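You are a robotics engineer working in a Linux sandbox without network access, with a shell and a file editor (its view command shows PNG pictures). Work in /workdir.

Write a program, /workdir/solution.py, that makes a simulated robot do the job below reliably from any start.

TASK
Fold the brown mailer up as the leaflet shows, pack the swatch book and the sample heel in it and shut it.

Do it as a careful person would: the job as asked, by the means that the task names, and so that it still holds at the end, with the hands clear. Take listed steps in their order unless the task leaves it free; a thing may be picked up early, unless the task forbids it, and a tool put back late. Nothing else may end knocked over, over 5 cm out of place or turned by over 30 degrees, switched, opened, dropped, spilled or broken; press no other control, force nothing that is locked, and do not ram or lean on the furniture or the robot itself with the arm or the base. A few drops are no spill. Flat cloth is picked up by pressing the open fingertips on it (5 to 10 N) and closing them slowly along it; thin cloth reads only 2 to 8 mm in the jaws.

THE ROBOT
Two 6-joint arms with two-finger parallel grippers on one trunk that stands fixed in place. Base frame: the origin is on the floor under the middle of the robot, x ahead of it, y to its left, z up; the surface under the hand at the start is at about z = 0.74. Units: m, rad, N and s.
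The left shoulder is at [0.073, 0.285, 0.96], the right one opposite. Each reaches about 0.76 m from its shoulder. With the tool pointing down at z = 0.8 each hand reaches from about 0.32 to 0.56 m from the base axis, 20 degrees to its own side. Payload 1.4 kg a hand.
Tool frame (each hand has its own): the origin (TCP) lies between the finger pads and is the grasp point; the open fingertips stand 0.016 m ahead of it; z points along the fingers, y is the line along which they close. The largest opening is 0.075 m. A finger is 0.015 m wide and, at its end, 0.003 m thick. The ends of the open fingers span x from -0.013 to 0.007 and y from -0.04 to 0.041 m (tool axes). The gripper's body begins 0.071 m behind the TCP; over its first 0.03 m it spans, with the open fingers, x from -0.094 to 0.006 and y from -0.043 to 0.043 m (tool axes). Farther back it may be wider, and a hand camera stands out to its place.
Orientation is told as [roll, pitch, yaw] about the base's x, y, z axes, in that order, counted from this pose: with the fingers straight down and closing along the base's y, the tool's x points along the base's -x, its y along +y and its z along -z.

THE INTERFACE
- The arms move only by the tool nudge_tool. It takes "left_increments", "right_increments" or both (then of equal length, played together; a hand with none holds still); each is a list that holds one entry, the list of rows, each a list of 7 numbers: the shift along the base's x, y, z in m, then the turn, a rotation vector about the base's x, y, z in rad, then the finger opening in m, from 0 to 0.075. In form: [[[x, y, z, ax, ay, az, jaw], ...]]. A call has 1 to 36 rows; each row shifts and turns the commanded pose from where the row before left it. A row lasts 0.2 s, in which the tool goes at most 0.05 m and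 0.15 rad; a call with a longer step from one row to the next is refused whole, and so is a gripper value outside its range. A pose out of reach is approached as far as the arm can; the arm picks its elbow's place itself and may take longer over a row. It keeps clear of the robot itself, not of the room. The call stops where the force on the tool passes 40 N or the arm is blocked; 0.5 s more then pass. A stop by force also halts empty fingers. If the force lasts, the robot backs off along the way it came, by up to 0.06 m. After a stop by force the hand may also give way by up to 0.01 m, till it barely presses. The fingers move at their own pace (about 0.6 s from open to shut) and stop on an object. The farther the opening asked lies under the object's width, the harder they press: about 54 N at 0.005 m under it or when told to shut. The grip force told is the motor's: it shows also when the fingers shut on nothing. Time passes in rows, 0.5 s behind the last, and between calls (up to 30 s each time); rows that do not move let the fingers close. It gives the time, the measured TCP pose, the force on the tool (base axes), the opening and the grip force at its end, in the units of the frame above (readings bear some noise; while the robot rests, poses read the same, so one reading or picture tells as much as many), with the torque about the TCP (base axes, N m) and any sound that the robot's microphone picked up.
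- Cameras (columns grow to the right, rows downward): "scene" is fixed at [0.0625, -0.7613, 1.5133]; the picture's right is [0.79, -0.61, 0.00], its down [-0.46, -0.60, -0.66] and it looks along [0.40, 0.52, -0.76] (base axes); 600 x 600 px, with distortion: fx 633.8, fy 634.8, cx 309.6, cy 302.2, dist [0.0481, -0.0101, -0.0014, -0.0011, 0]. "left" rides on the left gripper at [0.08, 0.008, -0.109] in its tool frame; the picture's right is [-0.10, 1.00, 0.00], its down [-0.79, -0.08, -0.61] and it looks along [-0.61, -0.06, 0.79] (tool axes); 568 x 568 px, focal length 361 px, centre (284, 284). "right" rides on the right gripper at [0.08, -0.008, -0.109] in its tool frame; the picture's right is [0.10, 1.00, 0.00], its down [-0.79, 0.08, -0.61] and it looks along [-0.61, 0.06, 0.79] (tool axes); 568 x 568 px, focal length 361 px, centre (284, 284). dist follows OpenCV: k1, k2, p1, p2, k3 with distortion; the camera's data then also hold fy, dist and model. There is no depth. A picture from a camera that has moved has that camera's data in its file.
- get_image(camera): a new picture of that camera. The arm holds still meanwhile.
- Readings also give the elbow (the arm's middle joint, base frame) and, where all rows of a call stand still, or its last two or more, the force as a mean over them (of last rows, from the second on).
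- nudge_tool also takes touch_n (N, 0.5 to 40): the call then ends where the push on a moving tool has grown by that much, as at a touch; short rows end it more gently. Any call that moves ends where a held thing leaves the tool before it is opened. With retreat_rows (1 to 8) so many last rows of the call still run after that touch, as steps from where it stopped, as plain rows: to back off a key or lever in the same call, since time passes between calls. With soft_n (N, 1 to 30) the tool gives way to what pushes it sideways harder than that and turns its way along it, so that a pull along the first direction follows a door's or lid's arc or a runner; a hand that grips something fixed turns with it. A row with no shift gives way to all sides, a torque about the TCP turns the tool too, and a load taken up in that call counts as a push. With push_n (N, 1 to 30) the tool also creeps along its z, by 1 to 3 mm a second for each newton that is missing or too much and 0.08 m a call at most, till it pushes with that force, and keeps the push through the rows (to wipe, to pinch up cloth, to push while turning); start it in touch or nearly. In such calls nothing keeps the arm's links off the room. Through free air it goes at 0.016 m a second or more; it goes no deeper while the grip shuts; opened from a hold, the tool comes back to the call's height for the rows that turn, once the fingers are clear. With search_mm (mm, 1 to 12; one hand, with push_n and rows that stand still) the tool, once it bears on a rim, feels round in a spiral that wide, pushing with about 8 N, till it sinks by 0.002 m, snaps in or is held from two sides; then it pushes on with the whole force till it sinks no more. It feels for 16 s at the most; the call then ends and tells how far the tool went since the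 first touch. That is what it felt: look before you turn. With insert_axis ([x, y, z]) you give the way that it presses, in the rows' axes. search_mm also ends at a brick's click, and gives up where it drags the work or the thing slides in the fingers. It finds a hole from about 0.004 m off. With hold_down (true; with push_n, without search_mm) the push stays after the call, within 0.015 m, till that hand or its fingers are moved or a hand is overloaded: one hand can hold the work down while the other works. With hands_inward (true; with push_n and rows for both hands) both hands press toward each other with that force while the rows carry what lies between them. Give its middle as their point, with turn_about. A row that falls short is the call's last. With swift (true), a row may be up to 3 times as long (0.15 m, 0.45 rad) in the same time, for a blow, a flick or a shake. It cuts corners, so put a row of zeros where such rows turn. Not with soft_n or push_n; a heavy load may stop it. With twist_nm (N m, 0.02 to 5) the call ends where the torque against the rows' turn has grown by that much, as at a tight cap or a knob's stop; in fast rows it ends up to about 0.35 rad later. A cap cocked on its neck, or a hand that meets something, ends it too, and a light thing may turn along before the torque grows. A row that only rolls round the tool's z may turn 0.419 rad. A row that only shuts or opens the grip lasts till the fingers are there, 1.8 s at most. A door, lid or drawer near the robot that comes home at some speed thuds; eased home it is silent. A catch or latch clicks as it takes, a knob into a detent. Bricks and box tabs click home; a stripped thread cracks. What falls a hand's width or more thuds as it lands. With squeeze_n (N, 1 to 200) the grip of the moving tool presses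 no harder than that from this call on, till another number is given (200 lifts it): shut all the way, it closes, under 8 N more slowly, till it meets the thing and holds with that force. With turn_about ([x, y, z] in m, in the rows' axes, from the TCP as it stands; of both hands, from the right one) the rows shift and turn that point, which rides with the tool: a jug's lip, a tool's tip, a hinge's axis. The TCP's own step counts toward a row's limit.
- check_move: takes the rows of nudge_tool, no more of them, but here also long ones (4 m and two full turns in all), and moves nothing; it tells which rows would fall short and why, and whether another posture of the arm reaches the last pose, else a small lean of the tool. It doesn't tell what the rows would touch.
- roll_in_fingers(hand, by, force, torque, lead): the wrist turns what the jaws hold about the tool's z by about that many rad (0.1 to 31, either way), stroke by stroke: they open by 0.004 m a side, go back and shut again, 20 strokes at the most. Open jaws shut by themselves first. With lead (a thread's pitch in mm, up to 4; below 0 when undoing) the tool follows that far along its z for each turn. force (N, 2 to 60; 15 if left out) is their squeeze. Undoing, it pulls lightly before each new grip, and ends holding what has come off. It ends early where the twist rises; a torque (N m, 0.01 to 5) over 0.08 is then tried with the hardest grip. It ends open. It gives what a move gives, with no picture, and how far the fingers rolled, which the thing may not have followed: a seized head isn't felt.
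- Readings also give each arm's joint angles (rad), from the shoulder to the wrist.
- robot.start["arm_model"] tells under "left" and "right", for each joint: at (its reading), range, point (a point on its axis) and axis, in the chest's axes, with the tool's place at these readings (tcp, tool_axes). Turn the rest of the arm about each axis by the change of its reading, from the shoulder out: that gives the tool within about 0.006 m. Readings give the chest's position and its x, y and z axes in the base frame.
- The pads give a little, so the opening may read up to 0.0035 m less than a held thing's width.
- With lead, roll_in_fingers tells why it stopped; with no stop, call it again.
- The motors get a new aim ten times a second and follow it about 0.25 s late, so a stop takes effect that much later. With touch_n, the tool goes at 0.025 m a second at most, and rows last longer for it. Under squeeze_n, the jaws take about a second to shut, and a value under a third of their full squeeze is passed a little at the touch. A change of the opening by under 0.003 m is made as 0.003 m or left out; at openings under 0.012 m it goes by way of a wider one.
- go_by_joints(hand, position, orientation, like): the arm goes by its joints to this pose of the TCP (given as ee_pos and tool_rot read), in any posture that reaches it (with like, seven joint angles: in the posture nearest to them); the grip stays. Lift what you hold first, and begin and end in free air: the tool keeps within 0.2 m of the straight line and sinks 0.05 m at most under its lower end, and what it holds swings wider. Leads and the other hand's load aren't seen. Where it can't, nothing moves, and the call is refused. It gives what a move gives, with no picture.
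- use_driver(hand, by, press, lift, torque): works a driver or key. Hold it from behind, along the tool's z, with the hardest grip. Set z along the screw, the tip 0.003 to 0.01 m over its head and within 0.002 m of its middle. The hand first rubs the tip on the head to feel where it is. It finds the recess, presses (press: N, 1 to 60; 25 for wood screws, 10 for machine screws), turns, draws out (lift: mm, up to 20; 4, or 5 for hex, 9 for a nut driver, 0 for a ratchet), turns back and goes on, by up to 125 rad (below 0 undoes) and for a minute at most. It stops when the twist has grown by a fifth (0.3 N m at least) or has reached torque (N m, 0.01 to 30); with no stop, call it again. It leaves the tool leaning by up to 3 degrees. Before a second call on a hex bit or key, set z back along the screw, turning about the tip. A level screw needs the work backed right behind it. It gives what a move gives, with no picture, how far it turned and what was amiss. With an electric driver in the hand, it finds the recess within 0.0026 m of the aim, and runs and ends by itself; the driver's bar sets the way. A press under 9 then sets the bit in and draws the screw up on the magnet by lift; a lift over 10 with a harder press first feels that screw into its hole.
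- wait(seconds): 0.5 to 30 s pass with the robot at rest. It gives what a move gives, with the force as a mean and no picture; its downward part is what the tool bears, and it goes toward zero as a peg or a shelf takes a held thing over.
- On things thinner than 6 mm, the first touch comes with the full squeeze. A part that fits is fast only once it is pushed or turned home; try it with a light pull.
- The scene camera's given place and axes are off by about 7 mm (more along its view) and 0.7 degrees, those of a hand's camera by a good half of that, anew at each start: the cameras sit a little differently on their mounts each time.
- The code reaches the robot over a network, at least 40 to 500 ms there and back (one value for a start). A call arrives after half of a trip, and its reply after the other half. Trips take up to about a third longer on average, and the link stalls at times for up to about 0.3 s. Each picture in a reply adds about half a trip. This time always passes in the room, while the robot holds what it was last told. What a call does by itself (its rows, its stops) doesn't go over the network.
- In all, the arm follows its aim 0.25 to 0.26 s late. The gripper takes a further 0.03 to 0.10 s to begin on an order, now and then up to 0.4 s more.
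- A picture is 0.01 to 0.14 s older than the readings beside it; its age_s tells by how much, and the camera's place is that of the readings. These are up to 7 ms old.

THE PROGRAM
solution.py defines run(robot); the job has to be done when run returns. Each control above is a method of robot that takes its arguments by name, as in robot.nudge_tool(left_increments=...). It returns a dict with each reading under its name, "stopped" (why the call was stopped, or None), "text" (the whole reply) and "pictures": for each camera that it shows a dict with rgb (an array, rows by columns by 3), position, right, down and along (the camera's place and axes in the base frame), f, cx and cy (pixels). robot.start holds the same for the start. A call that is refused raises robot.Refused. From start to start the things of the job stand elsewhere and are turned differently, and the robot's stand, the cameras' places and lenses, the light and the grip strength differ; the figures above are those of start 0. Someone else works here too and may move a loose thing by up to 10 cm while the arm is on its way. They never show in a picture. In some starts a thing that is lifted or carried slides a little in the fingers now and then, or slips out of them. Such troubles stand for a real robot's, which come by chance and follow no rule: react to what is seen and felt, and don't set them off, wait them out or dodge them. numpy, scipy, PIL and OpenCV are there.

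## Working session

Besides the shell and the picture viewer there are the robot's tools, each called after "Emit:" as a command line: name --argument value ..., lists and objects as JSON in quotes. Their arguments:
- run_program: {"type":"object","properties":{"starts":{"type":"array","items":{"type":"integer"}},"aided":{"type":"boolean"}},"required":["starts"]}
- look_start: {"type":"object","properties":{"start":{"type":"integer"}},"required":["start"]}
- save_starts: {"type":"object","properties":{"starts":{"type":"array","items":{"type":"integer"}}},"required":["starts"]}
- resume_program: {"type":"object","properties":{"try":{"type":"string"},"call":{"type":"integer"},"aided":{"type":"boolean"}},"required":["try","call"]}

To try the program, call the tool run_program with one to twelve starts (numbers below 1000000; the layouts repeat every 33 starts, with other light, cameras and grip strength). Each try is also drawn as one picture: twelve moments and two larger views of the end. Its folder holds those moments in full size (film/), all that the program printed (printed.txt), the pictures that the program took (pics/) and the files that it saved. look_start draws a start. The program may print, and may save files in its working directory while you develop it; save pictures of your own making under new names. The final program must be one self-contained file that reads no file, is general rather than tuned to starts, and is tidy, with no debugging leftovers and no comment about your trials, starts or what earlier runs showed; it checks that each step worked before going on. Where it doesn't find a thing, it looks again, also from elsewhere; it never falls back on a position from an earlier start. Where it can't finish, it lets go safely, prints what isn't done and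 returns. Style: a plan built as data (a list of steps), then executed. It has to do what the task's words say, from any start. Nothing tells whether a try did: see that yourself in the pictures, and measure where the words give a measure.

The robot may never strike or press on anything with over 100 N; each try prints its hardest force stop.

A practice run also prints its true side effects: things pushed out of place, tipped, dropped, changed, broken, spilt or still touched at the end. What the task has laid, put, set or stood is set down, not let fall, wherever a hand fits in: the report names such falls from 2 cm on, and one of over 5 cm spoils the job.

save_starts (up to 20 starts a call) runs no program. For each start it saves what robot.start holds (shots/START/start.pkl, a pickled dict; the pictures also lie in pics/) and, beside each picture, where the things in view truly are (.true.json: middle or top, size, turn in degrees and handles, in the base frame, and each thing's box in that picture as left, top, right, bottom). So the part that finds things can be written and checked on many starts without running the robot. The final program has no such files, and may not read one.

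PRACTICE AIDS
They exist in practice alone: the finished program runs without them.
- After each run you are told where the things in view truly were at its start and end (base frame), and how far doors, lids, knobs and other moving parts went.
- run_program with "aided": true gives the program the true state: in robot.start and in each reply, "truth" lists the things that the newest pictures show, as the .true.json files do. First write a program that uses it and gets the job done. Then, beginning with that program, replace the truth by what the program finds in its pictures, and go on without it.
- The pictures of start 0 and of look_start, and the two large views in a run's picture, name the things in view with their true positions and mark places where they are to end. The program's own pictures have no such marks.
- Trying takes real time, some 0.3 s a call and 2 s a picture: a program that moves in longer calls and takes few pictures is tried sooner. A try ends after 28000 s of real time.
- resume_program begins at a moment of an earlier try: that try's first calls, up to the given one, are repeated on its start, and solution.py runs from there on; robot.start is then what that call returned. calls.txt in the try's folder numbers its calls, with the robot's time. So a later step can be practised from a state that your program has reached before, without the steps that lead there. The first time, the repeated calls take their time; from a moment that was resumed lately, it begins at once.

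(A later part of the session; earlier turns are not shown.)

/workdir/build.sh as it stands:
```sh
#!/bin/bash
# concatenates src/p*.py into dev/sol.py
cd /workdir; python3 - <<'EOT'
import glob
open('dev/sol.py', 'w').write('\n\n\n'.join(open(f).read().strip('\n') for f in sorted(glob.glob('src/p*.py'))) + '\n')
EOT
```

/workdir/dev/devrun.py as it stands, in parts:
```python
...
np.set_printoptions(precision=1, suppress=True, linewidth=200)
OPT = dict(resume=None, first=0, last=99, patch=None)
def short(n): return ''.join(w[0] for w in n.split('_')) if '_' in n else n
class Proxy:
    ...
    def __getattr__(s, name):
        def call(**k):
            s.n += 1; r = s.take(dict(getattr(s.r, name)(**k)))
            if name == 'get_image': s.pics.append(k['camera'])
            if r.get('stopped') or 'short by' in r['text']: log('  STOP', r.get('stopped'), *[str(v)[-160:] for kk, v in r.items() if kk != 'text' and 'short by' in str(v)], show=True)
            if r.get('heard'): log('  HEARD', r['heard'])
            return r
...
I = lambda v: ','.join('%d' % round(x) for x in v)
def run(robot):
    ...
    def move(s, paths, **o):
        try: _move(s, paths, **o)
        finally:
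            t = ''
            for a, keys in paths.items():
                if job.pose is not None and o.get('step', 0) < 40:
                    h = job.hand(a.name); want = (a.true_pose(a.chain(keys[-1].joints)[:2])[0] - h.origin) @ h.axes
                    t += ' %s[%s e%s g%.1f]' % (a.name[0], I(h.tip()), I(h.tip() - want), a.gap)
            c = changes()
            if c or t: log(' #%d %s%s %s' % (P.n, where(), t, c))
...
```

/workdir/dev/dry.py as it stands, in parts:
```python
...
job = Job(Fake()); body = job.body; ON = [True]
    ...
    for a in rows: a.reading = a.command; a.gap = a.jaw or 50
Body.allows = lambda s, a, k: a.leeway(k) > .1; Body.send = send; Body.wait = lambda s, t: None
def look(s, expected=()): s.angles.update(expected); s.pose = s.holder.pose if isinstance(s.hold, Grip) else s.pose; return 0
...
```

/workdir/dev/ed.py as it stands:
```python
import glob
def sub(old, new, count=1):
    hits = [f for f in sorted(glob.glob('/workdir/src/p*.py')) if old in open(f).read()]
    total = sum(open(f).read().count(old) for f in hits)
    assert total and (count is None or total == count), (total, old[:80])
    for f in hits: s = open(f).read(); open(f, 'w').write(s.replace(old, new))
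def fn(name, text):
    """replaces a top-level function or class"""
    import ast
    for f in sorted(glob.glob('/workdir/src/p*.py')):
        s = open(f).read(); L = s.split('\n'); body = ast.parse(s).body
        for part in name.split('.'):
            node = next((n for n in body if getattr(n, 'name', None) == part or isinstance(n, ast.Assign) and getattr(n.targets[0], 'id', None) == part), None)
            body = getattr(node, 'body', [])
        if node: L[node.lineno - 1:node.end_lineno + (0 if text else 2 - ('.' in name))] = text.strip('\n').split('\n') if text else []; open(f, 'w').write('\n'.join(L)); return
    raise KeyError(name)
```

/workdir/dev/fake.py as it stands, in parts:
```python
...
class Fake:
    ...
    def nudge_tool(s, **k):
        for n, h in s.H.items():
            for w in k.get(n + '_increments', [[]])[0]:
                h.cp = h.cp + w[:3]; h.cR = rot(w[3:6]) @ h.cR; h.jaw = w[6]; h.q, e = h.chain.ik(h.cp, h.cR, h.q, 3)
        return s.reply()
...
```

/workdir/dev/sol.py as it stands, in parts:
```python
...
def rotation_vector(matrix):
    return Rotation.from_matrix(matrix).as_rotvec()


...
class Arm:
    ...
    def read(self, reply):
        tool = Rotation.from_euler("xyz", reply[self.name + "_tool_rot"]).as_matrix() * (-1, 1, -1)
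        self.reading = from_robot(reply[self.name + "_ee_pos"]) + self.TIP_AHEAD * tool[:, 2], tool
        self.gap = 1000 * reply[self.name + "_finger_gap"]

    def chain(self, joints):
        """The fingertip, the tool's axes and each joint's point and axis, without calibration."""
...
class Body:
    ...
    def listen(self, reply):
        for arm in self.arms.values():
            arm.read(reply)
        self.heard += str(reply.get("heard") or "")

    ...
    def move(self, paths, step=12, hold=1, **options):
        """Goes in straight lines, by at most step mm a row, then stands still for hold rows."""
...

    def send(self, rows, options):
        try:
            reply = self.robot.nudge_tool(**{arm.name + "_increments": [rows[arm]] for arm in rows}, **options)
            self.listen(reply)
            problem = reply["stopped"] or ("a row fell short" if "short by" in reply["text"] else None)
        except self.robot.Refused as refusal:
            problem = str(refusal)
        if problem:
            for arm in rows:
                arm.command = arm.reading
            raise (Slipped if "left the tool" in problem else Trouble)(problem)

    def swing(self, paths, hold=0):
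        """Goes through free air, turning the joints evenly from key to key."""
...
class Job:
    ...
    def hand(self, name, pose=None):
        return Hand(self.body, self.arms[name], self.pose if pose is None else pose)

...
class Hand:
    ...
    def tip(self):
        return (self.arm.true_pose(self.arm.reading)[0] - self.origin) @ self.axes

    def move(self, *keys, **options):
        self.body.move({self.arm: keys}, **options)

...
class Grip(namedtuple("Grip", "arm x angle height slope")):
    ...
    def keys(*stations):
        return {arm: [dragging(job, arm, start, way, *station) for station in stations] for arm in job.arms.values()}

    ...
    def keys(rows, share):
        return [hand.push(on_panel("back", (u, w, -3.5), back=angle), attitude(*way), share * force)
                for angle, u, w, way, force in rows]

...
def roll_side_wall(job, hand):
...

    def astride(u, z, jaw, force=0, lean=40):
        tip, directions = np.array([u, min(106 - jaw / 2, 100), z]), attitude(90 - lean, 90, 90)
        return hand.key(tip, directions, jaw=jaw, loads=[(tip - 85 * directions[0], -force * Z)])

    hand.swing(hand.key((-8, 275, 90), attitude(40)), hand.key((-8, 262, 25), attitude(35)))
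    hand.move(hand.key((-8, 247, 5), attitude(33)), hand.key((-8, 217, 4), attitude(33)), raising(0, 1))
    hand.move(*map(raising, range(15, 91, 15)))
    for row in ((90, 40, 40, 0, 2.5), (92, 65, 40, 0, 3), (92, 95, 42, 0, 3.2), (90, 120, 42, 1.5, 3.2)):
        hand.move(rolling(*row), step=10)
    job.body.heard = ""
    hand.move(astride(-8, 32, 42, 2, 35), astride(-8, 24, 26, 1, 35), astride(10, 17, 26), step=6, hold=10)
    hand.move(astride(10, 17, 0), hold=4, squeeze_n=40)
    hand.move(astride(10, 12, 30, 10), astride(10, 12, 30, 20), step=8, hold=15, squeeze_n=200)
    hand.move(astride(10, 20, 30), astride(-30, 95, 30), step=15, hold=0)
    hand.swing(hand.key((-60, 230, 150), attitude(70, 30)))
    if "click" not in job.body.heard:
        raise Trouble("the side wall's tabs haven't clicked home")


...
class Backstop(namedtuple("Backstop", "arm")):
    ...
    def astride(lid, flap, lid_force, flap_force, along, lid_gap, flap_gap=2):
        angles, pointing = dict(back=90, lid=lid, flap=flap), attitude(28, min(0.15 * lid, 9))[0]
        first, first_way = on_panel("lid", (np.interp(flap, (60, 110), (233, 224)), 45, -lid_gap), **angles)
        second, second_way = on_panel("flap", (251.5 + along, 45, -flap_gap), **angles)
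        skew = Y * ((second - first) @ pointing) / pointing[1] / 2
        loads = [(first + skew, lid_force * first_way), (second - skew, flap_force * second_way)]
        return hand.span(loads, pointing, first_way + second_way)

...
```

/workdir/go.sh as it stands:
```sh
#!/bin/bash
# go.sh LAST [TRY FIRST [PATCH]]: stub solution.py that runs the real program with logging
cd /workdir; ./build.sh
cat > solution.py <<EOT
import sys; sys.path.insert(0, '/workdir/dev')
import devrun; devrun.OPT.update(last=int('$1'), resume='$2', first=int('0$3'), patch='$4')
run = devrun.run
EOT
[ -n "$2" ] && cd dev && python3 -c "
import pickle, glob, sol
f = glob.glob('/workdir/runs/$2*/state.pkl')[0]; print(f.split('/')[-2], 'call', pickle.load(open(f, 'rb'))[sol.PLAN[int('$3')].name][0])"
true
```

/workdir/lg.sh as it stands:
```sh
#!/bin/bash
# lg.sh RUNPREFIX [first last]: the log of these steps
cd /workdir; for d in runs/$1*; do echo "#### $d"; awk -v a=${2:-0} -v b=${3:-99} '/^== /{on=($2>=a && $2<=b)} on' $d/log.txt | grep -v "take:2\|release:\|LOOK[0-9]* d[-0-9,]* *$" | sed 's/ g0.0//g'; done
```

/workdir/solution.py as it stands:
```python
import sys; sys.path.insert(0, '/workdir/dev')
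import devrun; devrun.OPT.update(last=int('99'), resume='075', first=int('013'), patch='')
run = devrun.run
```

```bash
cd /workdir/dev && python3 - <<'EOF'
from ed import *
sub('''    hand.move(astride(-8, 32, 42, 2, 35), astride(-8, 24, 26, 1, 35), astride(10, 17, 26), step=6, hold=10)
    hand.move(astride(10, 17, 0), hold=4, squeeze_n=40)
    hand.move(astride(10, 12, 30, 10), astride(10, 12, 30, 20), step=8, hold=15, squeeze_n=200)
    hand.move(astride(10, 20, 30), astride(-30, 95, 30), step=15, hold=0)
''', '''    hand.move(astride(-8, 32, 42, 2, 35), astride(0, 28, 30, 1, 35), step=6, hold=4)
    hand.move(astride(36, 28, 30), step=6, hold=2)
    hand.move(astride(36, 18, 30), step=6, hold=2)
    hand.move(astride(36, 18, 0), hold=8, squeeze_n=40)
    hand.move(astride(36, 14, 0, 4), hold=4, squeeze_n=6)
    hand.move(astride(36, 12, 0, 12), step=8, hold=4)
    hand.move(astride(36, 10, 0, 22), step=8, hold=10)
    hand.move(astride(36, 10, 14, 22), step=8, hold=10, squeeze_n=200)
    hand.move(astride(36, 16, 30), astride(-30, 95, 30), step=15, hold=0)
''')
sub("def astride(u, z, jaw, force=0, lean=40):", "def astride(u, z, jaw, force=0, lean=44):")
s=open('devrun.py').read()
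s=s.replace("""t += ' %s[%s e%s g%.1f]' % (a.name[0], I(h.tip()), I(h.tip() - want), a.gap)""","""rot = np.degrees(rotation_vector(a.reading[1] @ a.chain(keys[-1].joints)[1].T)) @ h.axes * a.side
                    t += ' %s[%s e%s g%.1f%s%s]' % (a.name[0], I(h.tip()), I(h.tip() - want), a.gap, (' r' + I(rot)) * bool(np.abs(rot).max() > 3), (' F' + I(np.array(P.last[a.name + '_force']) @ h.axes) + ' S%d' % P.last[a.name + '_finger_force']) * bool(OPT.get('force')))""")
s=s.replace("if name == 'get_image': s.pics.append(k['camera'])","if name == 'get_image': s.pics.append(k['camera'])\n            if 'left_force' in r: s.last = r")
s=s.replace("OPT = dict(resume=None,","OPT = dict(force=True, resume=None,")
open('devrun.py','w').write(s)
EOF
cat > /workdir/dev/once.py <<'EOF'
import sol
sol.TRIES = 1
EOF
cd /workdir; ./go.sh 16 076 16 once; cd dev; python3 dry.py 5 16 16
```

```text
076_start5 call 246
16 roll the left side wall over
    roll_side_wall 1095  ARMS=19
    roll_side_wall 1095  ARMS=12
    roll_side_wall 1097  ARMS=11
    roll_side_wall 1098  l cam:front=9 l cam:fearL=10 ARMS=14
    roll_side_wall 1099  l cam:front=10 l cam:fearL=9 ARMS=14
    roll_side_wall 1100  ARMS=18
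    roll_side_wall 1101  l body:fearL=7 l arm:front=10
    roll_side_wall 1102  l body:fearL=5 l arm:front=8 l arm:fearL=10
    roll_side_wall 1103  l body:fearL=3 l arm:front=7 l arm:fearL=9
    roll_side_wall 1104  l body:fearL=3 l arm:front=7 l arm:fearL=9
    roll_side_wall 1105  l body:fearL=6 l arm:front=9 ARMS=13
```

Emit:
resume_program --try "076_start5" --call 246 --aided true

```text
start 5: the program ran to its end; ended at 587 s after 22 calls; force stops 0; side effects: mailer front is still touched; picture: runs/077_start5/film.png
truly, at the start (base frame, m): brown mailer middle [0.395, -0.087, 0.741], turned -88.0 degrees; swatch book middle [0.324, 0.266, 0.748], turned 124.0 degrees; brown mailer inside top [0.399, -0.087, 0.743], turned -88.0 degrees; sample heel middle [0.369, -0.461, 0.748], turned 30.0 degrees; brown mailer left front ear middle [0.297, 0.039, 0.741], turned to -0.0 degrees (shut 90.0, open 0.0); brown mailer left wall top middle [0.39, 0.083, 0.741], turned to 0.0 degrees (shut 90.0, open 0.0); brown mailer left outer wall middle [0.391, 0.048, 0.741], turned to 0.0 degrees (shut 90.0, open 0.0); brown mailer left inner wall middle [0.389, 0.117, 0.741], turned to 0.0 degrees (shut 90.0, open 0.0); brown mailer right front ear middle [0.305, -0.218, 0.741], turned to -0.0 degrees (shut 90.0, open 0.0); brown mailer left back ear middle [0.485, 0.045, 0.741], turned to 0.0 degrees (shut 90.0, open 0.0); brown mailer right outer wall middle [0.4, -0.222, 0.741], turned to 0.0 degrees (shut 90.0, open 0.0); brown mailer right wall top middle [0.401, -0.257, 0.741], turned to 0.0 degrees (shut 90.0, open 0.0); brown mailer right inner wall middle [0.402, -0.291, 0.741], turned to 0.0 degrees (shut 90.0, open 0.0); brown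 mailer front wall middle [0.3, -0.09, 0.741], turned to 0.0 degrees (shut 90.0, open 0.0); brown mailer right back ear middle [0.494, -0.212, 0.741], turned to 0.0 degrees (shut 90.0, open 0.0); brown mailer back wall middle [0.491, -0.084, 0.741], turned to -0.0 degrees (shut 90.0, open 0.0)
truly, at the end (base frame, m): brown mailer middle [0.474, 0.003, 0.742], turned -92.0 degrees; swatch book middle [0.423, 0.376, 0.748], turned -161.0 degrees; brown mailer inside top [0.478, 0.003, 0.743], turned -92.0 degrees; sample heel middle [0.369, -0.461, 0.748], turned 30.0 degrees; brown mailer right front ear middle [0.435, -0.093, 0.773], turned to 94.5 degrees (shut 90.0, open 0.0); brown mailer front wall middle [0.409, 0.005, 0.773], turned to 88.2 degrees (shut 90.0, open 0.0); brown mailer right outer wall middle [0.471, -0.132, 0.742], turned to 0.0 degrees (shut 90.0, open 0.0); brown mailer right back ear middle [0.508, -0.098, 0.773], turned to 88.3 degrees (shut 90.0, open 0.0); brown mailer back wall middle [0.539, 0.002, 0.773], turned to 88.0 degrees (shut 90.0, open 0.0); brown mailer right inner wall middle [0.469, -0.201, 0.742], turned to -0.0 degrees (shut 90.0, open 0.0); brown mailer right lid wing middle [0.53, -0.112, 0.868], turned to 22.4 degrees (shut 90.0, open 0.0); brown mailer left inner wall middle [0.477, 0.1, 0.773], turned to 88.4 degrees (shut 90.0, open 0.0); brown mailer lid middle [0.542, 0.002, 0.867], turned to 0.1 degrees (shut 90.0, open 0.0); brown mailer left wall top middle [0.477, 0.104, 0.804], turned to 91.0 degrees (shut 90.0, open 0.0); brown mailer left outer wall middle [0.477, 0.107, 0.773], turned to 89.5 degrees (shut 90.0, open 0.0); brown mailer left back ear middle [0.513, 0.103, 0.773], turned to 89.5 degrees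 (shut 90.0, open 0.0)
truly, parts that move: brown mailer left front ear turns from 90 (shut) to 0 (open) degrees: -0 at the start, -0 to 95.3 on the way, 89.5 at the end; brown mailer left wall top turns from 90 (shut) to 0 (open) degrees: 0 at the start, -0.2 to 91.6 on the way, 91 at the end; brown mailer left outer wall turns from 90 (shut) to 0 (open) degrees: 0 at the start, 0 to 90.5 on the way, 89.5 at the end; brown mailer left inner wall turns from 90 (shut) to 0 (open) degrees: 0 at the start, 0 to 139.9 on the way, 88.4 at the end; brown mailer right front ear turns from 90 (shut) to 0 (open) degrees: -0 at the start, -0 to 94.5 on the way, 94.5 at the end; brown mailer left back ear turns from 90 (shut) to 0 (open) degrees: 0 at the start, 0 to 90.1 on the way, 89.5 at the end; brown mailer right outer wall turns from 90 (shut) to 0 (open) degrees: 0 at the start, 0 to 0.6 on the way, 0 at the end; brown mailer right wall top turns from 90 (shut) to 0 (open) degrees: 0 at the start, 0 to 0 on the way, 0 at the end
END #268 back=88 front=88 lbe=90 lfe=90 li=88 lo=90 lt=91 rbe=88 rfe=94 rw=22
```

```bash
cd /workdir; ./lg.sh 077
```

```text
#### runs/077_start5
== 16 roll the left side wall over (#246, 0 s)
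 #248 LOOK0 d-12,-1,0 lfe=88(95) rfe=88(94) rbe=95(88) lfe=95 li=23 rfe=94 lbe=83 front=88 rbe=88 back=88 rw=22 @470,6,0 book=423,376,748,-161,0 heel=369,-461,748,30,0
 #250 roll_side_wall:22 l[-12,213,17 e-4,2,3 F0,1,0 S36] lt=2 lo=2 li=25
 #251 roll_side_wall:23 l[-18,99,93 e-4,-2,7 g51.8 F1,1,1 S0] lo=89 lbe=89 back=86
 #252 roll_side_wall:25 l[-13,95,78 e-5,2,2 g59.6 F1,1,0 S0] lt=5 lo=90 li=33
 #253 roll_side_wall:25 l[-15,90,66 e-7,6,-3 g56.8 F-1,1,2 S0] lt=15 li=55
 #254 roll_side_wall:25 l[-17,87,55 e-9,5,-4 g48.0 F1,0,3 S0] li=91
 #255 roll_side_wall:25 l[-17,89,50 e-9,3,-1 g40.6 F1,1,2 S1] lt=12 lo=86 li=113
 #256 roll_side_wall:27 l[-8,92,31 e-8,1,3 g30.4 F-1,1,1 S0] lfe=90 lt=10 lo=90 li=139
 #257 roll_side_wall:28 l[20,91,29 e-16,0,1 g29.2 F-3,0,2 S2] lt=12 @474,3,-2
 #258 roll_side_wall:29 l[25,91,26 e-11,0,8 g29.2 F-4,1,3 S3] lt=14
 #259 roll_side_wall:30 l[26,101,23 e-10,1,5 g8.3 F-2,0,1 S36] lt=57 li=122
 #260 roll_side_wall:31 l[25,101,22 e-11,1,8 g8.3 F-4,0,8 S37] 
 #261 roll_side_wall:32 l[24,101,19 e-12,1,7 g8.4 F-7,1,17 S36] lt=59 li=121
 #262 roll_side_wall:33 l[22,102,13 e-14,2,3 g8.4 F-8,1,27 S37] 
  HEARD click, click
 #263 roll_side_wall:34 l[19,101,5 e-17,2,-5 g14.4 F-2,1,24 S0] lt=92 li=88
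 #264 roll_side_wall:35 l[-32,91,97 e-2,0,2 g31.0 F2,-1,-1 S0] back=88
 #268 LOOK1 d-12,-1,0 lo=89(90) lt=88(91) li=92(88) rfe=88(94) rbe=95(88) 
END #268 back=88 front=88 lbe=90 lfe=90 li=88 lo=90 lt=91 rbe=88 rfe=94 rw=22
```

```bash
cd /workdir/dev && python3 - <<'EOF'
from ed import *
sub('''    hand.move(astride(-8, 32, 42, 2, 35), astride(0, 28, 30, 1, 35), step=6, hold=4)
    hand.move(astride(36, 28, 30), step=6, hold=2)
    hand.move(astride(36, 18, 30), step=6, hold=2)
    hand.move(astride(36, 18, 0), hold=8, squeeze_n=40)
    hand.move(astride(36, 14, 0, 4), hold=4, squeeze_n=6)
    hand.move(astride(36, 12, 0, 12), step=8, hold=4)
    hand.move(astride(36, 10, 0, 22), step=8, hold=10)
    hand.move(astride(36, 10, 14, 22), step=8, hold=10, squeeze_n=200)
    hand.move(astride(36, 16, 30), astride(-30, 95, 30), step=15, hold=0)
''', '''    hand.move(astride(-8, 32, 42, 2, 35), astride(0, 28, 30, 1, 35), astride(32, 28, 30), astride(32, 20, 30), step=6)
    for force in (20, 23, 26):
        if "click" not in job.body.heard:
            hand.move(astride(32, 20, 0), hold=8, squeeze_n=40)
            hand.move(astride(32, 12, 0, force), step=8, hold=3)
            hand.move(astride(32, 12, 13, force), hold=10, squeeze_n=200)
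    hand.move(astride(28, 20, 13), astride(28, 24, 30), astride(-30, 95, 30), step=15, hold=0)
''')
sub("loads=[(tip - 85 * directions[0], -force * Z)]","loads=[(tip - 75 * directions[0], -force * Z)]")
EOF
cd /workdir; ./go.sh 99 076 16 once; cd dev; python3 dry.py 5 17 27
```

```text
076_start5 call 246
17 bend the right lid wing back
18 pry the right inner wall up
19 roll the right side wall over
    roll_side_wall 1095  ARMS=16
    roll_side_wall 1095  ARMS=10
    roll_side_wall 1097  ARMS=9
    roll_side_wall 1103  ARMS=11
20 pack the sample heel
    pick_up 865 swing TRUNK=3
    pack 1120  TRUNK=7
    pack 1122  TRUNK=10
21 pack the swatch book
    pick_up 865 swing TRUNK=2
    pick_up 866  TRUNK=4
    pick_up 871  TRUNK=4
    pick_up 872  TRUNK=6
    pick_up 873  TRUNK=4
    pack 1120  TRUNK=7
    pack 1122  TRUNK=10
22 fold the tuck flap
23 fold the right lid wing
    fold_wing 1161  r body:wingR=7
24 fold the left lid wing
    release 748  l j5:flap=8
    release 749  l j5:flap=8
    take 743  r j5:flap=8
    take 744  r j5:flap=8
    fold_wing 1161  l body:wingL=7
25 draw the mailer nearer
    release 748  r j5:flap=8
    release 749  r j5:flap=8
26 tuck the wings and the flap in
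    take 1185  l body:back=8 l body:lid=9 l body:bearL=8 l body:outerL=5 l body:topL=8 l body:innerL=9 l body:wingL=8
27 press the lid shut
    release 1189  l body:back=8 l body:lid=8 l body:bearL=8 l body:outerL=5 l body:topL=8 l body:innerL=9 l body:wingL=8
```

Emit:
resume_program --try "076_start5" --call 246 --aided true

```text
start 5: the program ran to its end; ended at 583 s after 21 calls; force stops 1, the hardest at 67 N; side effects: none; picture: runs/078_start5/film.png
truly, at the start (base frame, m): brown mailer middle [0.395, -0.087, 0.741], turned -88.0 degrees; swatch book middle [0.324, 0.266, 0.748], turned 124.0 degrees; brown mailer inside top [0.399, -0.087, 0.743], turned -88.0 degrees; sample heel middle [0.369, -0.461, 0.748], turned 30.0 degrees; brown mailer left front ear middle [0.297, 0.039, 0.741], turned to -0.0 degrees (shut 90.0, open 0.0); brown mailer left wall top middle [0.39, 0.083, 0.741], turned to 0.0 degrees (shut 90.0, open 0.0); brown mailer left outer wall middle [0.391, 0.048, 0.741], turned to 0.0 degrees (shut 90.0, open 0.0); brown mailer left inner wall middle [0.389, 0.117, 0.741], turned to 0.0 degrees (shut 90.0, open 0.0); brown mailer right front ear middle [0.305, -0.218, 0.741], turned to -0.0 degrees (shut 90.0, open 0.0); brown mailer left back ear middle [0.485, 0.045, 0.741], turned to 0.0 degrees (shut 90.0, open 0.0); brown mailer right outer wall middle [0.4, -0.222, 0.741], turned to 0.0 degrees (shut 90.0, open 0.0); brown mailer right wall top middle [0.401, -0.257, 0.741], turned to 0.0 degrees (shut 90.0, open 0.0); brown mailer right inner wall middle [0.402, -0.291, 0.741], turned to 0.0 degrees (shut 90.0, open 0.0); brown mailer front wall middle [0.3, -0.09, 0.741], turned to 0.0 degrees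 (shut 90.0, open 0.0); brown mailer right back ear middle [0.494, -0.212, 0.741], turned to 0.0 degrees (shut 90.0, open 0.0); brown mailer back wall middle [0.491, -0.084, 0.741], turned to -0.0 degrees (shut 90.0, open 0.0)
truly, at the end (base frame, m): brown mailer middle [0.534, 0.048, 0.741], turned -85.0 degrees; swatch book middle [0.423, 0.376, 0.748], turned -161.0 degrees; brown mailer inside top [0.538, 0.048, 0.743], turned -85.0 degrees; sample heel middle [0.369, -0.461, 0.748], turned 30.0 degrees; brown mailer left inner wall middle [0.525, 0.162, 0.807], turned to 77.2 degrees (shut 90.0, open 0.0); brown mailer left wall top middle [0.522, 0.191, 0.794], turned to 32.8 degrees (shut 90.0, open 0.0); brown mailer left front ear middle [0.477, 0.144, 0.78], turned to 89.2 degrees (shut 90.0, open 0.0); brown mailer left lid wing middle [0.597, 0.169, 0.868], turned to 1.3 degrees (shut 90.0, open 0.0); brown mailer left outer wall middle [0.524, 0.171, 0.766], turned to 50.3 degrees (shut 90.0, open 0.0); brown mailer right lid wing middle [0.608, -0.06, 0.869], turned to 22.4 degrees (shut 90.0, open 0.0); brown mailer left back ear middle [0.563, 0.154, 0.774], turned to 83.4 degrees (shut 90.0, open 0.0); brown mailer tuck flap middle [0.614, 0.054, 0.957], turned to 0.0 degrees (shut 90.0, open 0.0); brown mailer right front ear middle [0.493, -0.054, 0.78], turned to 94.4 degrees (shut 90.0, open 0.0); brown mailer front wall middle [0.458, 0.042, 0.77], turned to 67.8 degrees (shut 90.0, open 0.0); brown mailer lid middle [0.607, 0.054, 0.867], turned to 0.1 degrees (shut 90.0, open 0.0); brown mailer right inner wall middle [0.55, -0.156, 0.743], turned to 1.1 degrees (shut 90.0, open 0.0)
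truly, parts that move: brown mailer left front ear turns from 90 (shut) to 0 (open) degrees: -0 at the start, -0 to 95.2 on the way, 89.2 at the end; brown mailer left wall top turns from 90 (shut) to 0 (open) degrees: 0 at the start, -0.2 to 59.4 on the way, 32.8 at the end; brown mailer left outer wall turns from 90 (shut) to 0 (open) degrees: 0 at the start, 0 to 90.5 on the way, 50.3 at the end; brown mailer left inner wall turns from 90 (shut) to 0 (open) degrees: 0 at the start, 0 to 138.6 on the way, 77.2 at the end; brown mailer right front ear turns from 90 (shut) to 0 (open) degrees: -0 at the start, -0 to 94.5 on the way, 94.4 at the end; brown mailer left back ear turns from 90 (shut) to 0 (open) degrees: 0 at the start, 0 to 90.1 on the way, 83.4 at the end; brown mailer right outer wall turns from 90 (shut) to 0 (open) degrees: 0 at the start, 0 to 4.2 on the way, 0.3 at the end; brown mailer right wall top turns from 90 (shut) to 0 (open) degrees: 0 at the start, 0 to 0 on the way, 0 at the end
  STOP stopped in row 1 (left hand): the force on the tool passed its limit at 67 N (the readings are from after the stop); the commanded pose is now the measured one
  TROUBLE stopped in row 1 (left hand): the force on the tool passed its limit at 67 N (the readings are from after the stop); the commanded pose is now the measured one
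FAILED 16 roll the left side wall over stopped in row 1 (left hand): the force on the tool passed its limit at 67 N (the readings are from after the stop); the commanded 
END #267 back=86 front=68 lbe=83 lfe=89 li=77 lo=50 lt=33 rbe=88 rfe=94 rw=22
```

```bash
cd /workdir; ./lg.sh 078 | sed 's/ F[-0-9,]* S[0-9]*//g'
```

```text
#### runs/078_start5
== 16 roll the left side wall over (#246, 0 s)
 #248 LOOK0 d-12,-1,0 lfe=88(95) rfe=88(94) rbe=95(88) lfe=95 li=23 rfe=94 lbe=83 front=88 rbe=88 back=88 rw=22 @470,6,0 book=423,376,748,-161,0 heel=369,-461,748,30,0
 #250 roll_side_wall:22 l[-12,214,17 e-4,2,2] lt=2 lo=2 li=25
 #251 roll_side_wall:23 l[-21,100,88 e-6,0,2 g52.1] lo=87 li=27 lbe=89 back=86
 #252 roll_side_wall:25 l[-14,95,78 e-6,2,2 g59.9] lt=5 lo=90 li=33
 #253 roll_side_wall:25 l[-14,89,66 e-6,5,-2 g57.0] lt=15 li=54
 #254 roll_side_wall:25 l[-16,87,55 e-8,5,-3 g48.2] li=88
 #255 roll_side_wall:25 l[-16,89,50 e-8,3,-1 g39.4] lo=86 li=112
 #256 roll_side_wall:27 l[19,91,24 e-13,0,4 g30.1] lfe=90 lo=90 li=139 @472,5,-1
 #257 roll_side_wall:30 l[21,101,22 e-11,1,2 g8.3] lt=57 li=122
 #258 roll_side_wall:31 l[17,102,14 e-15,2,2 g8.4] lt=59 li=120
  STOP stopped in row 1 (left hand): the force on the tool passed its limit at 67 N (the readings are from after the stop); the commanded pose is now the measured one
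 #259 roll_side_wall:32 l[21,98,16 e-11,-1,4 g17.8] lt=57 li=115 @475,5,-1
  TROUBLE stopped in row 1 (left hand): the force on the tool passed its limit at 67 N (the readings are from after the stop); the commanded pose is now the measured one
 #260 let_go:8 l[21,99,15 e0,0,0 g13.0] li=118
 #261 let_go:8 l[21,97,16 e0,-1,0 g30.0] lt=52 li=112
 #262 let_go:8 l[-53,108,80 e-5,5,-7 g30.0] lt=33 lo=52 li=78 lbe=84 @472,7,0
 #264 let_go:8 r[-14,10,67 e49,-44,44 g2.2 r-9,-8,0] ro=4 front=67 @521,55,0 TILT16
 #265 let_go:8 r[-12,7,68 e51,-47,46 g14.2 r-10,-9,0] ro=0 @531,49,3 TILT5
 #266 let_go:8 r[-19,54,154 e52,-51,47 g14.2 r-11,-9,0] @534,48,5
FAILED 16 roll the left side wall over stopped in row 1 (left hand): the force on the tool passed its limit at 67 N (the readings are from after the stop); the commanded pose is now the measured one
END #267 back=86 front=68 lbe=83 lfe=89 li=77 lo=50 lt=33 rbe=88 rfe=94 rw=22
```

```bash
cd /workdir; ls -t pics | head -40; ls runs/00[3-8]*/ | head -60; tail -n 22 runs/078_start5/calls.txt | cut -c1-260
```

```text
o.png
m.png
leaf.png
all1.png
all0.png
runs/003_start0/:
calls.txt
film.png
printed.txt
solution.py

runs/004_start0/:
calls.txt
film.png
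printed.txt
shots.pkl
solution.py

runs/005_start0/:
calls.txt
film.png
printed.txt
shots.pkl
solution.py

runs/006_start0/:
calls.txt
film.png
printed.txt
shots.pkl
solution.py

runs/007_start0/:
calls.txt
film.png
printed.txt
shots.pkl
solution.py

runs/008_start0/:
calls.txt
film.png
printed.txt
shots.pkl
solution.py
246 536.1 s get_image
247 536.4 s get_image
248 536.6 s get_image
249 541.1 s nudge_tool
250 543.6 s nudge_tool
251 547.9 s nudge_tool
252 549.1 s nudge_tool
253 550.6 s nudge_tool
254 552.0 s nudge_tool
255 553.5 s nudge_tool
256 557.0 s nudge_tool
257 559.6 s nudge_tool
258 563.9 s nudge_tool
259 564.8 s nudge_tool
260 566.3 s nudge_tool
261 567.7 s nudge_tool
262 570.2 s nudge_tool
263 574.2 s nudge_tool
264 576.7 s nudge_tool
265 578.2 s nudge_tool
266 580.6 s nudge_tool
267 582.9 s nudge_tool
```

View /workdir/start0/pics/000_left.png

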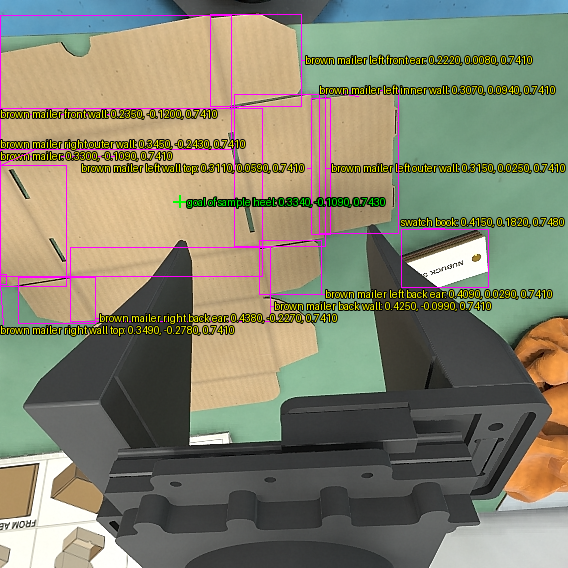

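```bash
cd /workdir; grep -h "take:3 l\|slide:1[0-9]" runs/07[45]*/log.txt | head -12; grep -h "take:7" runs/07[456]*/log.txt | head -4
```

```text
 #86 take:3 l[167,34,-5 e-8,4,-8 g0.0] 
 #102 take:3 l[-88,34,1 e-3,4,-2 g0.0] 
 #113 take:3 l[0,70,2 e0,8,-1 g0.0] lfe=5 lo=7 lbe=5 ro=0 front=18 back=13 rw=37 lid=5 @392,-3,-18 TILT6
 #66 slide:10 @395,-87,2 book=423,376,748,-161,0 heel=369,-461,748,30,0
 #67 slide:11 l[-30,113,2 e-2,2,-1 g0.0] r[27,111,3 e-1,0,0 g0.0] 
 #68 slide:12 l[44,199,2 e0,7,-1 g0.0] r[-33,19,4 e5,-4,1 g0.0] @396,-19,-23
 #69 slide:13 l[42,194,89 e-1,2,-4 g0.0] r[-40,24,89 e-1,1,-4 g0.0] 
 #75 slide:11 l[-53,102,2 e-2,-1,-1 g0.0] r[50,102,3 e-1,-1,0 g0.0] 
 #76 slide:12 l[-40,122,2 e1,5,-1 g0.0] r[30,99,3 e-3,-2,0 g0.0] @396,-12,-28
 #77 slide:13 l[-41,120,90 e-1,3,-3 g0.0] r[33,102,89 e0,1,-4 g0.0] 
 #86 take:3 l[168,32,-5 e-7,2,-8 g0.0] 
 #102 take:3 l[-88,32,1 e-3,2,-2 g0.0] 
 #166 take:7 l[-64,51,18 e-8,3,-4 g2.2] 
 #197 take:7 r[-66,55,19 e-5,3,-2 g2.2] 
 #236 take:7 r[-20,53,18 e-8,0,-3 g2.2] 
 #279 take:7 r[-121,-49,3 e-17,11,-18 g0.0] rfe=118 @469,31,-10
```

```bash
cd /workdir/dev && python3 - <<'EOF'
from ed import *
sub('''    for force in (20, 23, 26):
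        if "click" not in job.body.heard:
            hand.move(astride(32, 20, 0), hold=8, squeeze_n=40)
            hand.move(astride(32, 12, 0, force), step=8, hold=3)
            hand.move(astride(32, 12, 13, force), hold=10, squeeze_n=200)
    hand.move(astride(28, 20, 13), astride(28, 24, 30), astride(-30, 95, 30), step=15, hold=0)
''', '''    hand.move(astride(32, 22, 0), hold=8, squeeze_n=40)
    hand.move(astride(32, 22, 15), hold=2, squeeze_n=200)
    hand.move(astride(32, 22, 10.5), hold=2)
    for force in (6, 9, 12, 15, 18, 21, 24):
        hand.move(astride(32, 18, 10.5, force), step=8, hold=12)
    hand.move(astride(28, 20, 10.5), astride(28, 24, 30), astride(-30, 95, 30), step=15, hold=0)
''')
fn('Body.send', '''
    def send(self, rows, options):
        try:
            reply = self.robot.nudge_tool(**{arm.name + "_increments": [rows[arm]] for arm in rows}, **options)
            self.listen(reply)
            problem = reply["stopped"] or ("a row fell short" if "short by" in reply["text"] else None)
        except self.robot.Refused as refusal:
            problem = str(refusal)
        if problem:
            for arm in self.arms.values() if "now the measured" in problem else rows:
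                arm.command = arm.reading
            raise (Slipped if "left the tool" in problem else Trouble)(problem)
''')
EOF
cd /workdir; ./go.sh 16 076 16 once; grep -h -o "left the tool.\{0,200\}" runs/07[01]*/printed.txt | head -3;  grep -h "left the tool" runs/0[67]*/printed.txt | head -2
```

```text
076_start5 call 246
left the tool; the commanded pose is now the measured one
   stopped: stopped in row 3 (right hand): the held thing left the tool; the commanded pose is now the measured one
```

Emit:
resume_program --try "076_start5" --call 246 --aided true

```text
start 5: the program ran to its end; ended at 586 s after 23 calls; force stops 0; side effects: none; picture: runs/079_start5/film.png
truly, at the start (base frame, m): brown mailer middle [0.395, -0.087, 0.741], turned -88.0 degrees; swatch book middle [0.324, 0.266, 0.748], turned 124.0 degrees; brown mailer inside top [0.399, -0.087, 0.743], turned -88.0 degrees; sample heel middle [0.369, -0.461, 0.748], turned 30.0 degrees; brown mailer left front ear middle [0.297, 0.039, 0.741], turned to -0.0 degrees (shut 90.0, open 0.0); brown mailer left wall top middle [0.39, 0.083, 0.741], turned to 0.0 degrees (shut 90.0, open 0.0); brown mailer left outer wall middle [0.391, 0.048, 0.741], turned to 0.0 degrees (shut 90.0, open 0.0); brown mailer left inner wall middle [0.389, 0.117, 0.741], turned to 0.0 degrees (shut 90.0, open 0.0); brown mailer right front ear middle [0.305, -0.218, 0.741], turned to -0.0 degrees (shut 90.0, open 0.0); brown mailer left back ear middle [0.485, 0.045, 0.741], turned to 0.0 degrees (shut 90.0, open 0.0); brown mailer right outer wall middle [0.4, -0.222, 0.741], turned to 0.0 degrees (shut 90.0, open 0.0); brown mailer right wall top middle [0.401, -0.257, 0.741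], turned to 0.0 degrees (shut 90.0, open 0.0); brown mailer right inner wall middle [0.402, -0.291, 0.741], turned to 0.0 degrees (shut 90.0, open 0.0); brown mailer front wall middle [0.3, -0.09, 0.741], turned to 0.0 degrees (shut 90.0, open 0.0); brown mailer right back ear middle [0.494, -0.212, 0.741], turned to 0.0 degrees (shut 90.0, open 0.0); brown mailer back wall middle [0.491, -0.084, 0.741], turned to -0.0 degrees (shut 90.0, open 0.0)
truly, at the end (base frame, m): brown mailer middle [0.471, 0.005, 0.741], turned -89.0 degrees; swatch book middle [0.423, 0.376, 0.748], turned -161.0 degrees; brown mailer inside top [0.475, 0.005, 0.743], turned -89.0 degrees; sample heel middle [0.369, -0.461, 0.748], turned 30.0 degrees; brown mailer left lid wing middle [0.544, 0.122, 0.868], turned to 1.4 degrees (shut 90.0, open 0.0); brown mailer right lid wing middle [0.54, -0.107, 0.869], turned to 22.4 degrees (shut 90.0, open 0.0); brown mailer left wall top middle [0.468, 0.148, 0.794], turned to 31.5 degrees (shut 90.0, open 0.0); brown mailer left inner wall middle [0.469, 0.119, 0.808], turned to 77.8 degrees (shut 90.0, open 0.0); brown mailer left front ear middle [0.425, 0.104, 0.778], turned to 89.4 degrees (shut 90.0, open 0.0); brown mailer right front ear middle [0.429, -0.093, 0.778], turned to 94.4 degrees (shut 90.0, open 0.0); brown mailer right inner wall middle [0.476, -0.199, 0.743], turned to -0.0 degrees (shut 90.0, open 0.0); brown mailer left outer wall middle [0.469, 0.128, 0.766], turned to 51.4 degrees (shut 90.0, open 0.0); brown mailer right wall top middle [0.475, -0.165, 0.742], turned to 0.0 degrees (shut 90.0, open 0.0); brown mailer left back ear middle [0.507, 0.109, 0.774], turned to 83.1 degrees (shut 90.0, open 0.0); brown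 mailer right outer wall middle [0.474, -0.13, 0.742], turned to 0.6 degrees (shut 90.0, open 0.0); brown mailer right back ear middle [0.512, -0.095, 0.774], turned to 88.2 degrees (shut 90.0, open 0.0)
truly, parts that move: brown mailer left front ear turns from 90 (shut) to 0 (open) degrees: -0 at the start, -0 to 95.2 on the way, 89.4 at the end; brown mailer left wall top turns from 90 (shut) to 0 (open) degrees: 0 at the start, -0.2 to 57.5 on the way, 31.5 at the end; brown mailer left outer wall turns from 90 (shut) to 0 (open) degrees: 0 at the start, 0 to 90.5 on the way, 51.4 at the end; brown mailer left inner wall turns from 90 (shut) to 0 (open) degrees: 0 at the start, 0 to 138.9 on the way, 77.8 at the end; brown mailer right front ear turns from 90 (shut) to 0 (open) degrees: -0 at the start, -0 to 94.5 on the way, 94.4 at the end; brown mailer left back ear turns from 90 (shut) to 0 (open) degrees: 0 at the start, 0 to 90.1 on the way, 83.1 at the end; brown mailer right outer wall turns from 90 (shut) to 0 (open) degrees: 0 at the start, 0 to 0.8 on the way, 0.6 at the end; brown mailer right wall top turns from 90 (shut) to 0 (open) degrees: 0 at the start, 0 to 0 on the way, 0 at the end
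  STOP stopped in row 3 (left hand): the held thing left the tool; the commanded pose is now the measured one
  TROUBLE stopped in row 3 (left hand): the held thing left the tool; the commanded pose is now the measured one
FAILED 16 roll the left side wall over stopped in row 3 (left hand): the held thing left the tool; the commanded pose is now the measured one
END #269 back=85 front=75 lbe=83 lfe=89 li=78 lo=51 lt=32 rbe=88 rfe=94 rw=22
```

```bash
cd /workdir; ./lg.sh 079 | tail -n +9
```

```text
 #255 roll_side_wall:25 l[-16,88,50 e-8,2,0 g40.4 F-2,1,0 S1] lt=12 lo=86 li=112
 #256 roll_side_wall:27 l[20,91,25 e-12,0,5 g30.2 F-3,1,3 S2] lfe=90 lt=14 lo=90 li=139 @472,4,-1
 #257 roll_side_wall:28 l[21,101,23 e-11,1,1 g8.3 F-2,0,0 S36] lt=57 li=122
 #258 roll_side_wall:29 l[22,98,24 e-10,0,2 g15.5 F-2,1,1 S2] lt=49
 #259 roll_side_wall:30 l[25,101,25 e-7,1,3 g10.1 F-1,2,1 S13] lt=53
 #260 roll_side_wall:32 l[21,101,14 e-11,1,-4 g10.7 F1,1,3 S3] lt=57 li=121
  STOP stopped in row 3 (left hand): the held thing left the tool; the commanded pose is now the measured one
 #261 roll_side_wall:32 l[23,100,15 e-9,0,-3 g10.6 F0,0,0 S1] 
  TROUBLE stopped in row 3 (left hand): the held thing left the tool; the commanded pose is now the measured one
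 #262 let_go:8 l[23,100,15 e0,0,0 g10.6 F-1,0,0 S2] 
 #263 let_go:8 l[23,98,15 e0,-2,0 g22.6 F0,0,4 S0] lt=51 li=118
 #264 let_go:8 l[-46,104,84 e0,0,-3 g22.6 F1,-1,0 S0] lt=32 lo=52 li=78 lbe=83 @470,7,0
 #266 let_go:8 r[-64,55,23 e0,0,0 g2.2 F-1,0,2 S49] 
 #267 let_go:8 r[-66,56,21 e-2,2,-2 g14.2 F-1,0,0 S0] front=80
 #268 let_go:8 r[-76,110,99 e-5,4,-9 g14.2 F0,0,0 S0] front=75 @471,5,1
FAILED 16 roll the left side wall over stopped in row 3 (left hand): the held thing left the tool; the commanded pose is now the measured one
END #269 back=85 front=75 lbe=83 lfe=89 li=78 lo=51 lt=32 rbe=88 rfe=94 rw=22
```

```bash
cd /workdir/dev && python3 - <<'EOF'
from ed import *
sub('''    hand.move(astride(-8, 32, 42, 2, 35), astride(0, 28, 30, 1, 35), astride(32, 28, 30), astride(32, 20, 30), step=6)
    hand.move(astride(32, 22, 0), hold=8, squeeze_n=40)
    hand.move(astride(32, 22, 15), hold=2, squeeze_n=200)
    hand.move(astride(32, 22, 10.5), hold=2)
    for force in (6, 9, 12, 15, 18, 21, 24):
        hand.move(astride(32, 18, 10.5, force), step=8, hold=12)
    hand.move(astride(28, 20, 10.5), astride(28, 24, 30), astride(-30, 95, 30), step=15, hold=0)
''', '''    hand.move(astride(-8, 32, 42, 2, 35), astride(0, 28, 30, 1, 35), astride(34, 28, 30), step=6, hold=0)
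    for force in (20, 23, 26):
        if "click" not in job.body.heard:
            hand.move(astride(34, 12, 30, 8), step=6, hold=3)
            hand.move(astride(34, 12, 0, 8), hold=8, squeeze_n=40)
            hand.move(astride(34, 10, 0, force), step=8, hold=3)
            hand.move(astride(34, 10, 14, force), hold=10, squeeze_n=200)
    hand.move(astride(28, 14, 14), astride(28, 24, 30), astride(-30, 95, 30), step=15, hold=0)
''')
sub("loads=[(tip - 75 * directions[0], -force * Z)]","loads=[(tip - 85 * directions[0], -force * Z)]")
sub("force=0, lean=44):","force=0, lean=46):")
EOF
cd /workdir; ./go.sh 99 076 16 once
```

```text
076_start5 call 246
```

Emit:
resume_program --try "076_start5" --call 246 --aided true

```text
start 5: the program ran to its end; ended at 619 s after 32 calls; force stops 0; side effects: none; picture: runs/080_start5/film.png
truly, at the start (base frame, m): brown mailer middle [0.395, -0.087, 0.741], turned -88.0 degrees; swatch book middle [0.324, 0.266, 0.748], turned 124.0 degrees; brown mailer inside top [0.399, -0.087, 0.743], turned -88.0 degrees; sample heel middle [0.369, -0.461, 0.748], turned 30.0 degrees; brown mailer left front ear middle [0.297, 0.039, 0.741], turned to -0.0 degrees (shut 90.0, open 0.0); brown mailer left wall top middle [0.39, 0.083, 0.741], turned to 0.0 degrees (shut 90.0, open 0.0); brown mailer left outer wall middle [0.391, 0.048, 0.741], turned to 0.0 degrees (shut 90.0, open 0.0); brown mailer left inner wall middle [0.389, 0.117, 0.741], turned to 0.0 degrees (shut 90.0, open 0.0); brown mailer right front ear middle [0.305, -0.218, 0.741], turned to -0.0 degrees (shut 90.0, open 0.0); brown mailer left back ear middle [0.485, 0.045, 0.741], turned to 0.0 degrees (shut 90.0, open 0.0);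 brown mailer right outer wall middle [0.4, -0.222, 0.741], turned to 0.0 degrees (shut 90.0, open 0.0); brown mailer right wall top middle [0.401, -0.257, 0.741], turned to 0.0 degrees (shut 90.0, open 0.0); brown mailer right inner wall middle [0.402, -0.291, 0.741], turned to 0.0 degrees (shut 90.0, open 0.0); brown mailer front wall middle [0.3, -0.09, 0.741], turned to 0.0 degrees (shut 90.0, open 0.0); brown mailer right back ear middle [0.494, -0.212, 0.741], turned to 0.0 degrees (shut 90.0, open 0.0); brown mailer back wall middle [0.491, -0.084, 0.741], turned to -0.0 degrees (shut 90.0, open 0.0)
truly, at the end (base frame, m): brown mailer middle [0.473, 0.004, 0.741], turned -90.0 degrees; swatch book middle [0.423, 0.376, 0.748], turned -161.0 degrees; brown mailer inside top [0.477, 0.004, 0.743], turned -90.0 degrees; sample heel middle [0.369, -0.461, 0.748], turned 30.0 degrees; brown mailer right lid wing middle [0.539, -0.109, 0.869], turned to 22.4 degrees (shut 90.0, open 0.0); brown mailer left lid wing middle [0.546, 0.12, 0.868], turned to 1.4 degrees (shut 90.0, open 0.0); brown mailer left wall top middle [0.472, 0.147, 0.794], turned to 38.4 degrees (shut 90.0, open 0.0); brown mailer left inner wall middle [0.473, 0.117, 0.805], turned to 76.0 degrees (shut 90.0, open 0.0); brown mailer right front ear middle [0.431, -0.094, 0.777], turned to 94.5 degrees (shut 90.0, open 0.0); brown mailer left front ear middle [0.43, 0.104, 0.777], turned to 89.3 degrees (shut 90.0, open 0.0); brown mailer right inner wall middle [0.475, -0.2, 0.742], turned to -0.0 degrees (shut 90.0, open 0.0); brown mailer left outer wall middle [0.472, 0.127, 0.766], turned to 51.0 degrees (shut 90.0, open 0.0); brown mailer right wall top middle [0.475, -0.166, 0.742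], turned to 0.0 degrees (shut 90.0, open 0.0); brown mailer right outer wall middle [0.474, -0.131, 0.741], turned to 0.0 degrees (shut 90.0, open 0.0); brown mailer right back ear middle [0.512, -0.097, 0.774], turned to 88.3 degrees (shut 90.0, open 0.0); brown mailer left back ear middle [0.51, 0.107, 0.774], turned to 83.6 degrees (shut 90.0, open 0.0)
truly, parts that move: brown mailer left front ear turns from 90 (shut) to 0 (open) degrees: -0 at the start, -0 to 95.2 on the way, 89.3 at the end; brown mailer left wall top turns from 90 (shut) to 0 (open) degrees: 0 at the start, -0.2 to 70.1 on the way, 38.4 at the end; brown mailer left outer wall turns from 90 (shut) to 0 (open) degrees: 0 at the start, 0 to 90.5 on the way, 51 at the end; brown mailer left inner wall turns from 90 (shut) to 0 (open) degrees: 0 at the start, 0 to 139.4 on the way, 76 at the end; brown mailer right front ear turns from 90 (shut) to 0 (open) degrees: -0 at the start, -0 to 94.5 on the way, 94.5 at the end; brown mailer left back ear turns from 90 (shut) to 0 (open) degrees: 0 at the start, 0 to 90.1 on the way, 83.6 at the end; brown mailer right outer wall turns from 90 (shut) to 0 (open) degrees: 0 at the start, 0 to 0 on the way, 0 at the end; brown mailer right wall top turns from 90 (shut) to 0 (open) degrees: 0 at the start, 0 to 0 on the way, 0 at the end
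  TROUBLE the side wall's tabs haven't clicked home
FAILED 16 roll the left side wall over the side wall's tabs haven't clicked home
END #278 back=86 front=77 lbe=84 lfe=89 li=76 lo=51 lt=38 rbe=88 rfe=94 rw=22
```

```bash
cd /workdir; ./lg.sh 080 | tail -n +9 | sed 's/ F[-0-9,]* S[0-9]*//g'
```

```text
 #255 roll_side_wall:25 l[-16,90,50 e-8,4,0 g39.4] lo=86 li=111
 #256 roll_side_wall:27 l[19,92,27 e-15,1,-1 g30.0] lfe=90 lt=13 lo=90 li=139
 #257 roll_side_wall:30 l[24,91,17 e-10,0,5 g30.2] lt=18 li=137
 #258 roll_side_wall:31 l[25,102,15 e-9,2,3 g8.4] lt=57 li=122
 #259 roll_side_wall:32 l[23,102,12 e-11,2,2 g8.4] 
 #260 roll_side_wall:33 l[23,100,12 e-11,1,2 g14.5] lt=64 li=110
 #261 roll_side_wall:30 l[25,93,15 e-9,2,3 g29.8] lt=62 li=99
 #262 roll_side_wall:31 l[26,102,14 e-8,2,2 g8.6] lt=68 li=112
 #263 roll_side_wall:32 l[22,102,9 e-12,2,-1 g8.5] 
 #264 roll_side_wall:33 l[22,101,10 e-12,2,0 g13.6] lt=70 li=106
 #265 roll_side_wall:30 l[25,93,14 e-9,2,2 g29.5] li=93
 #266 roll_side_wall:31 l[25,102,14 e-9,2,2 g8.6] li=111
 #267 roll_side_wall:32 l[18,104,3 e-16,4,-7 g8.6] 
 #268 roll_side_wall:33 l[18,103,3 e-16,4,-7 g13.4] li=109
 #269 roll_side_wall:34 l[-31,91,97 e-1,0,2 g29.8] lt=39 lo=52 li=79 lbe=84
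  TROUBLE the side wall's tabs haven't clicked home
 #271 let_go:8 l[-66,234,153 e-2,1,1] 
 #272 let_go:8 l[-67,233,153 e-4,1,1 g12.0] 
 #273 let_go:8 l[-87,264,244 e-4,0,-1 g12.0] 
 #275 let_go:8 r[-63,55,23 e3,-3,5 g2.2] 
 #276 let_go:8 r[-63,55,22 e3,-3,4 g14.2] front=82 @473,5,0
 #277 let_go:8 r[-73,106,99 e-1,-1,-5 g14.2] front=77
 #278 watch:4 li=76
FAILED 16 roll the left side wall over the side wall's tabs haven't clicked home
END #278 back=86 front=77 lbe=84 lfe=89 li=76 lo=51 lt=38 rbe=88 rfe=94 rw=22
```

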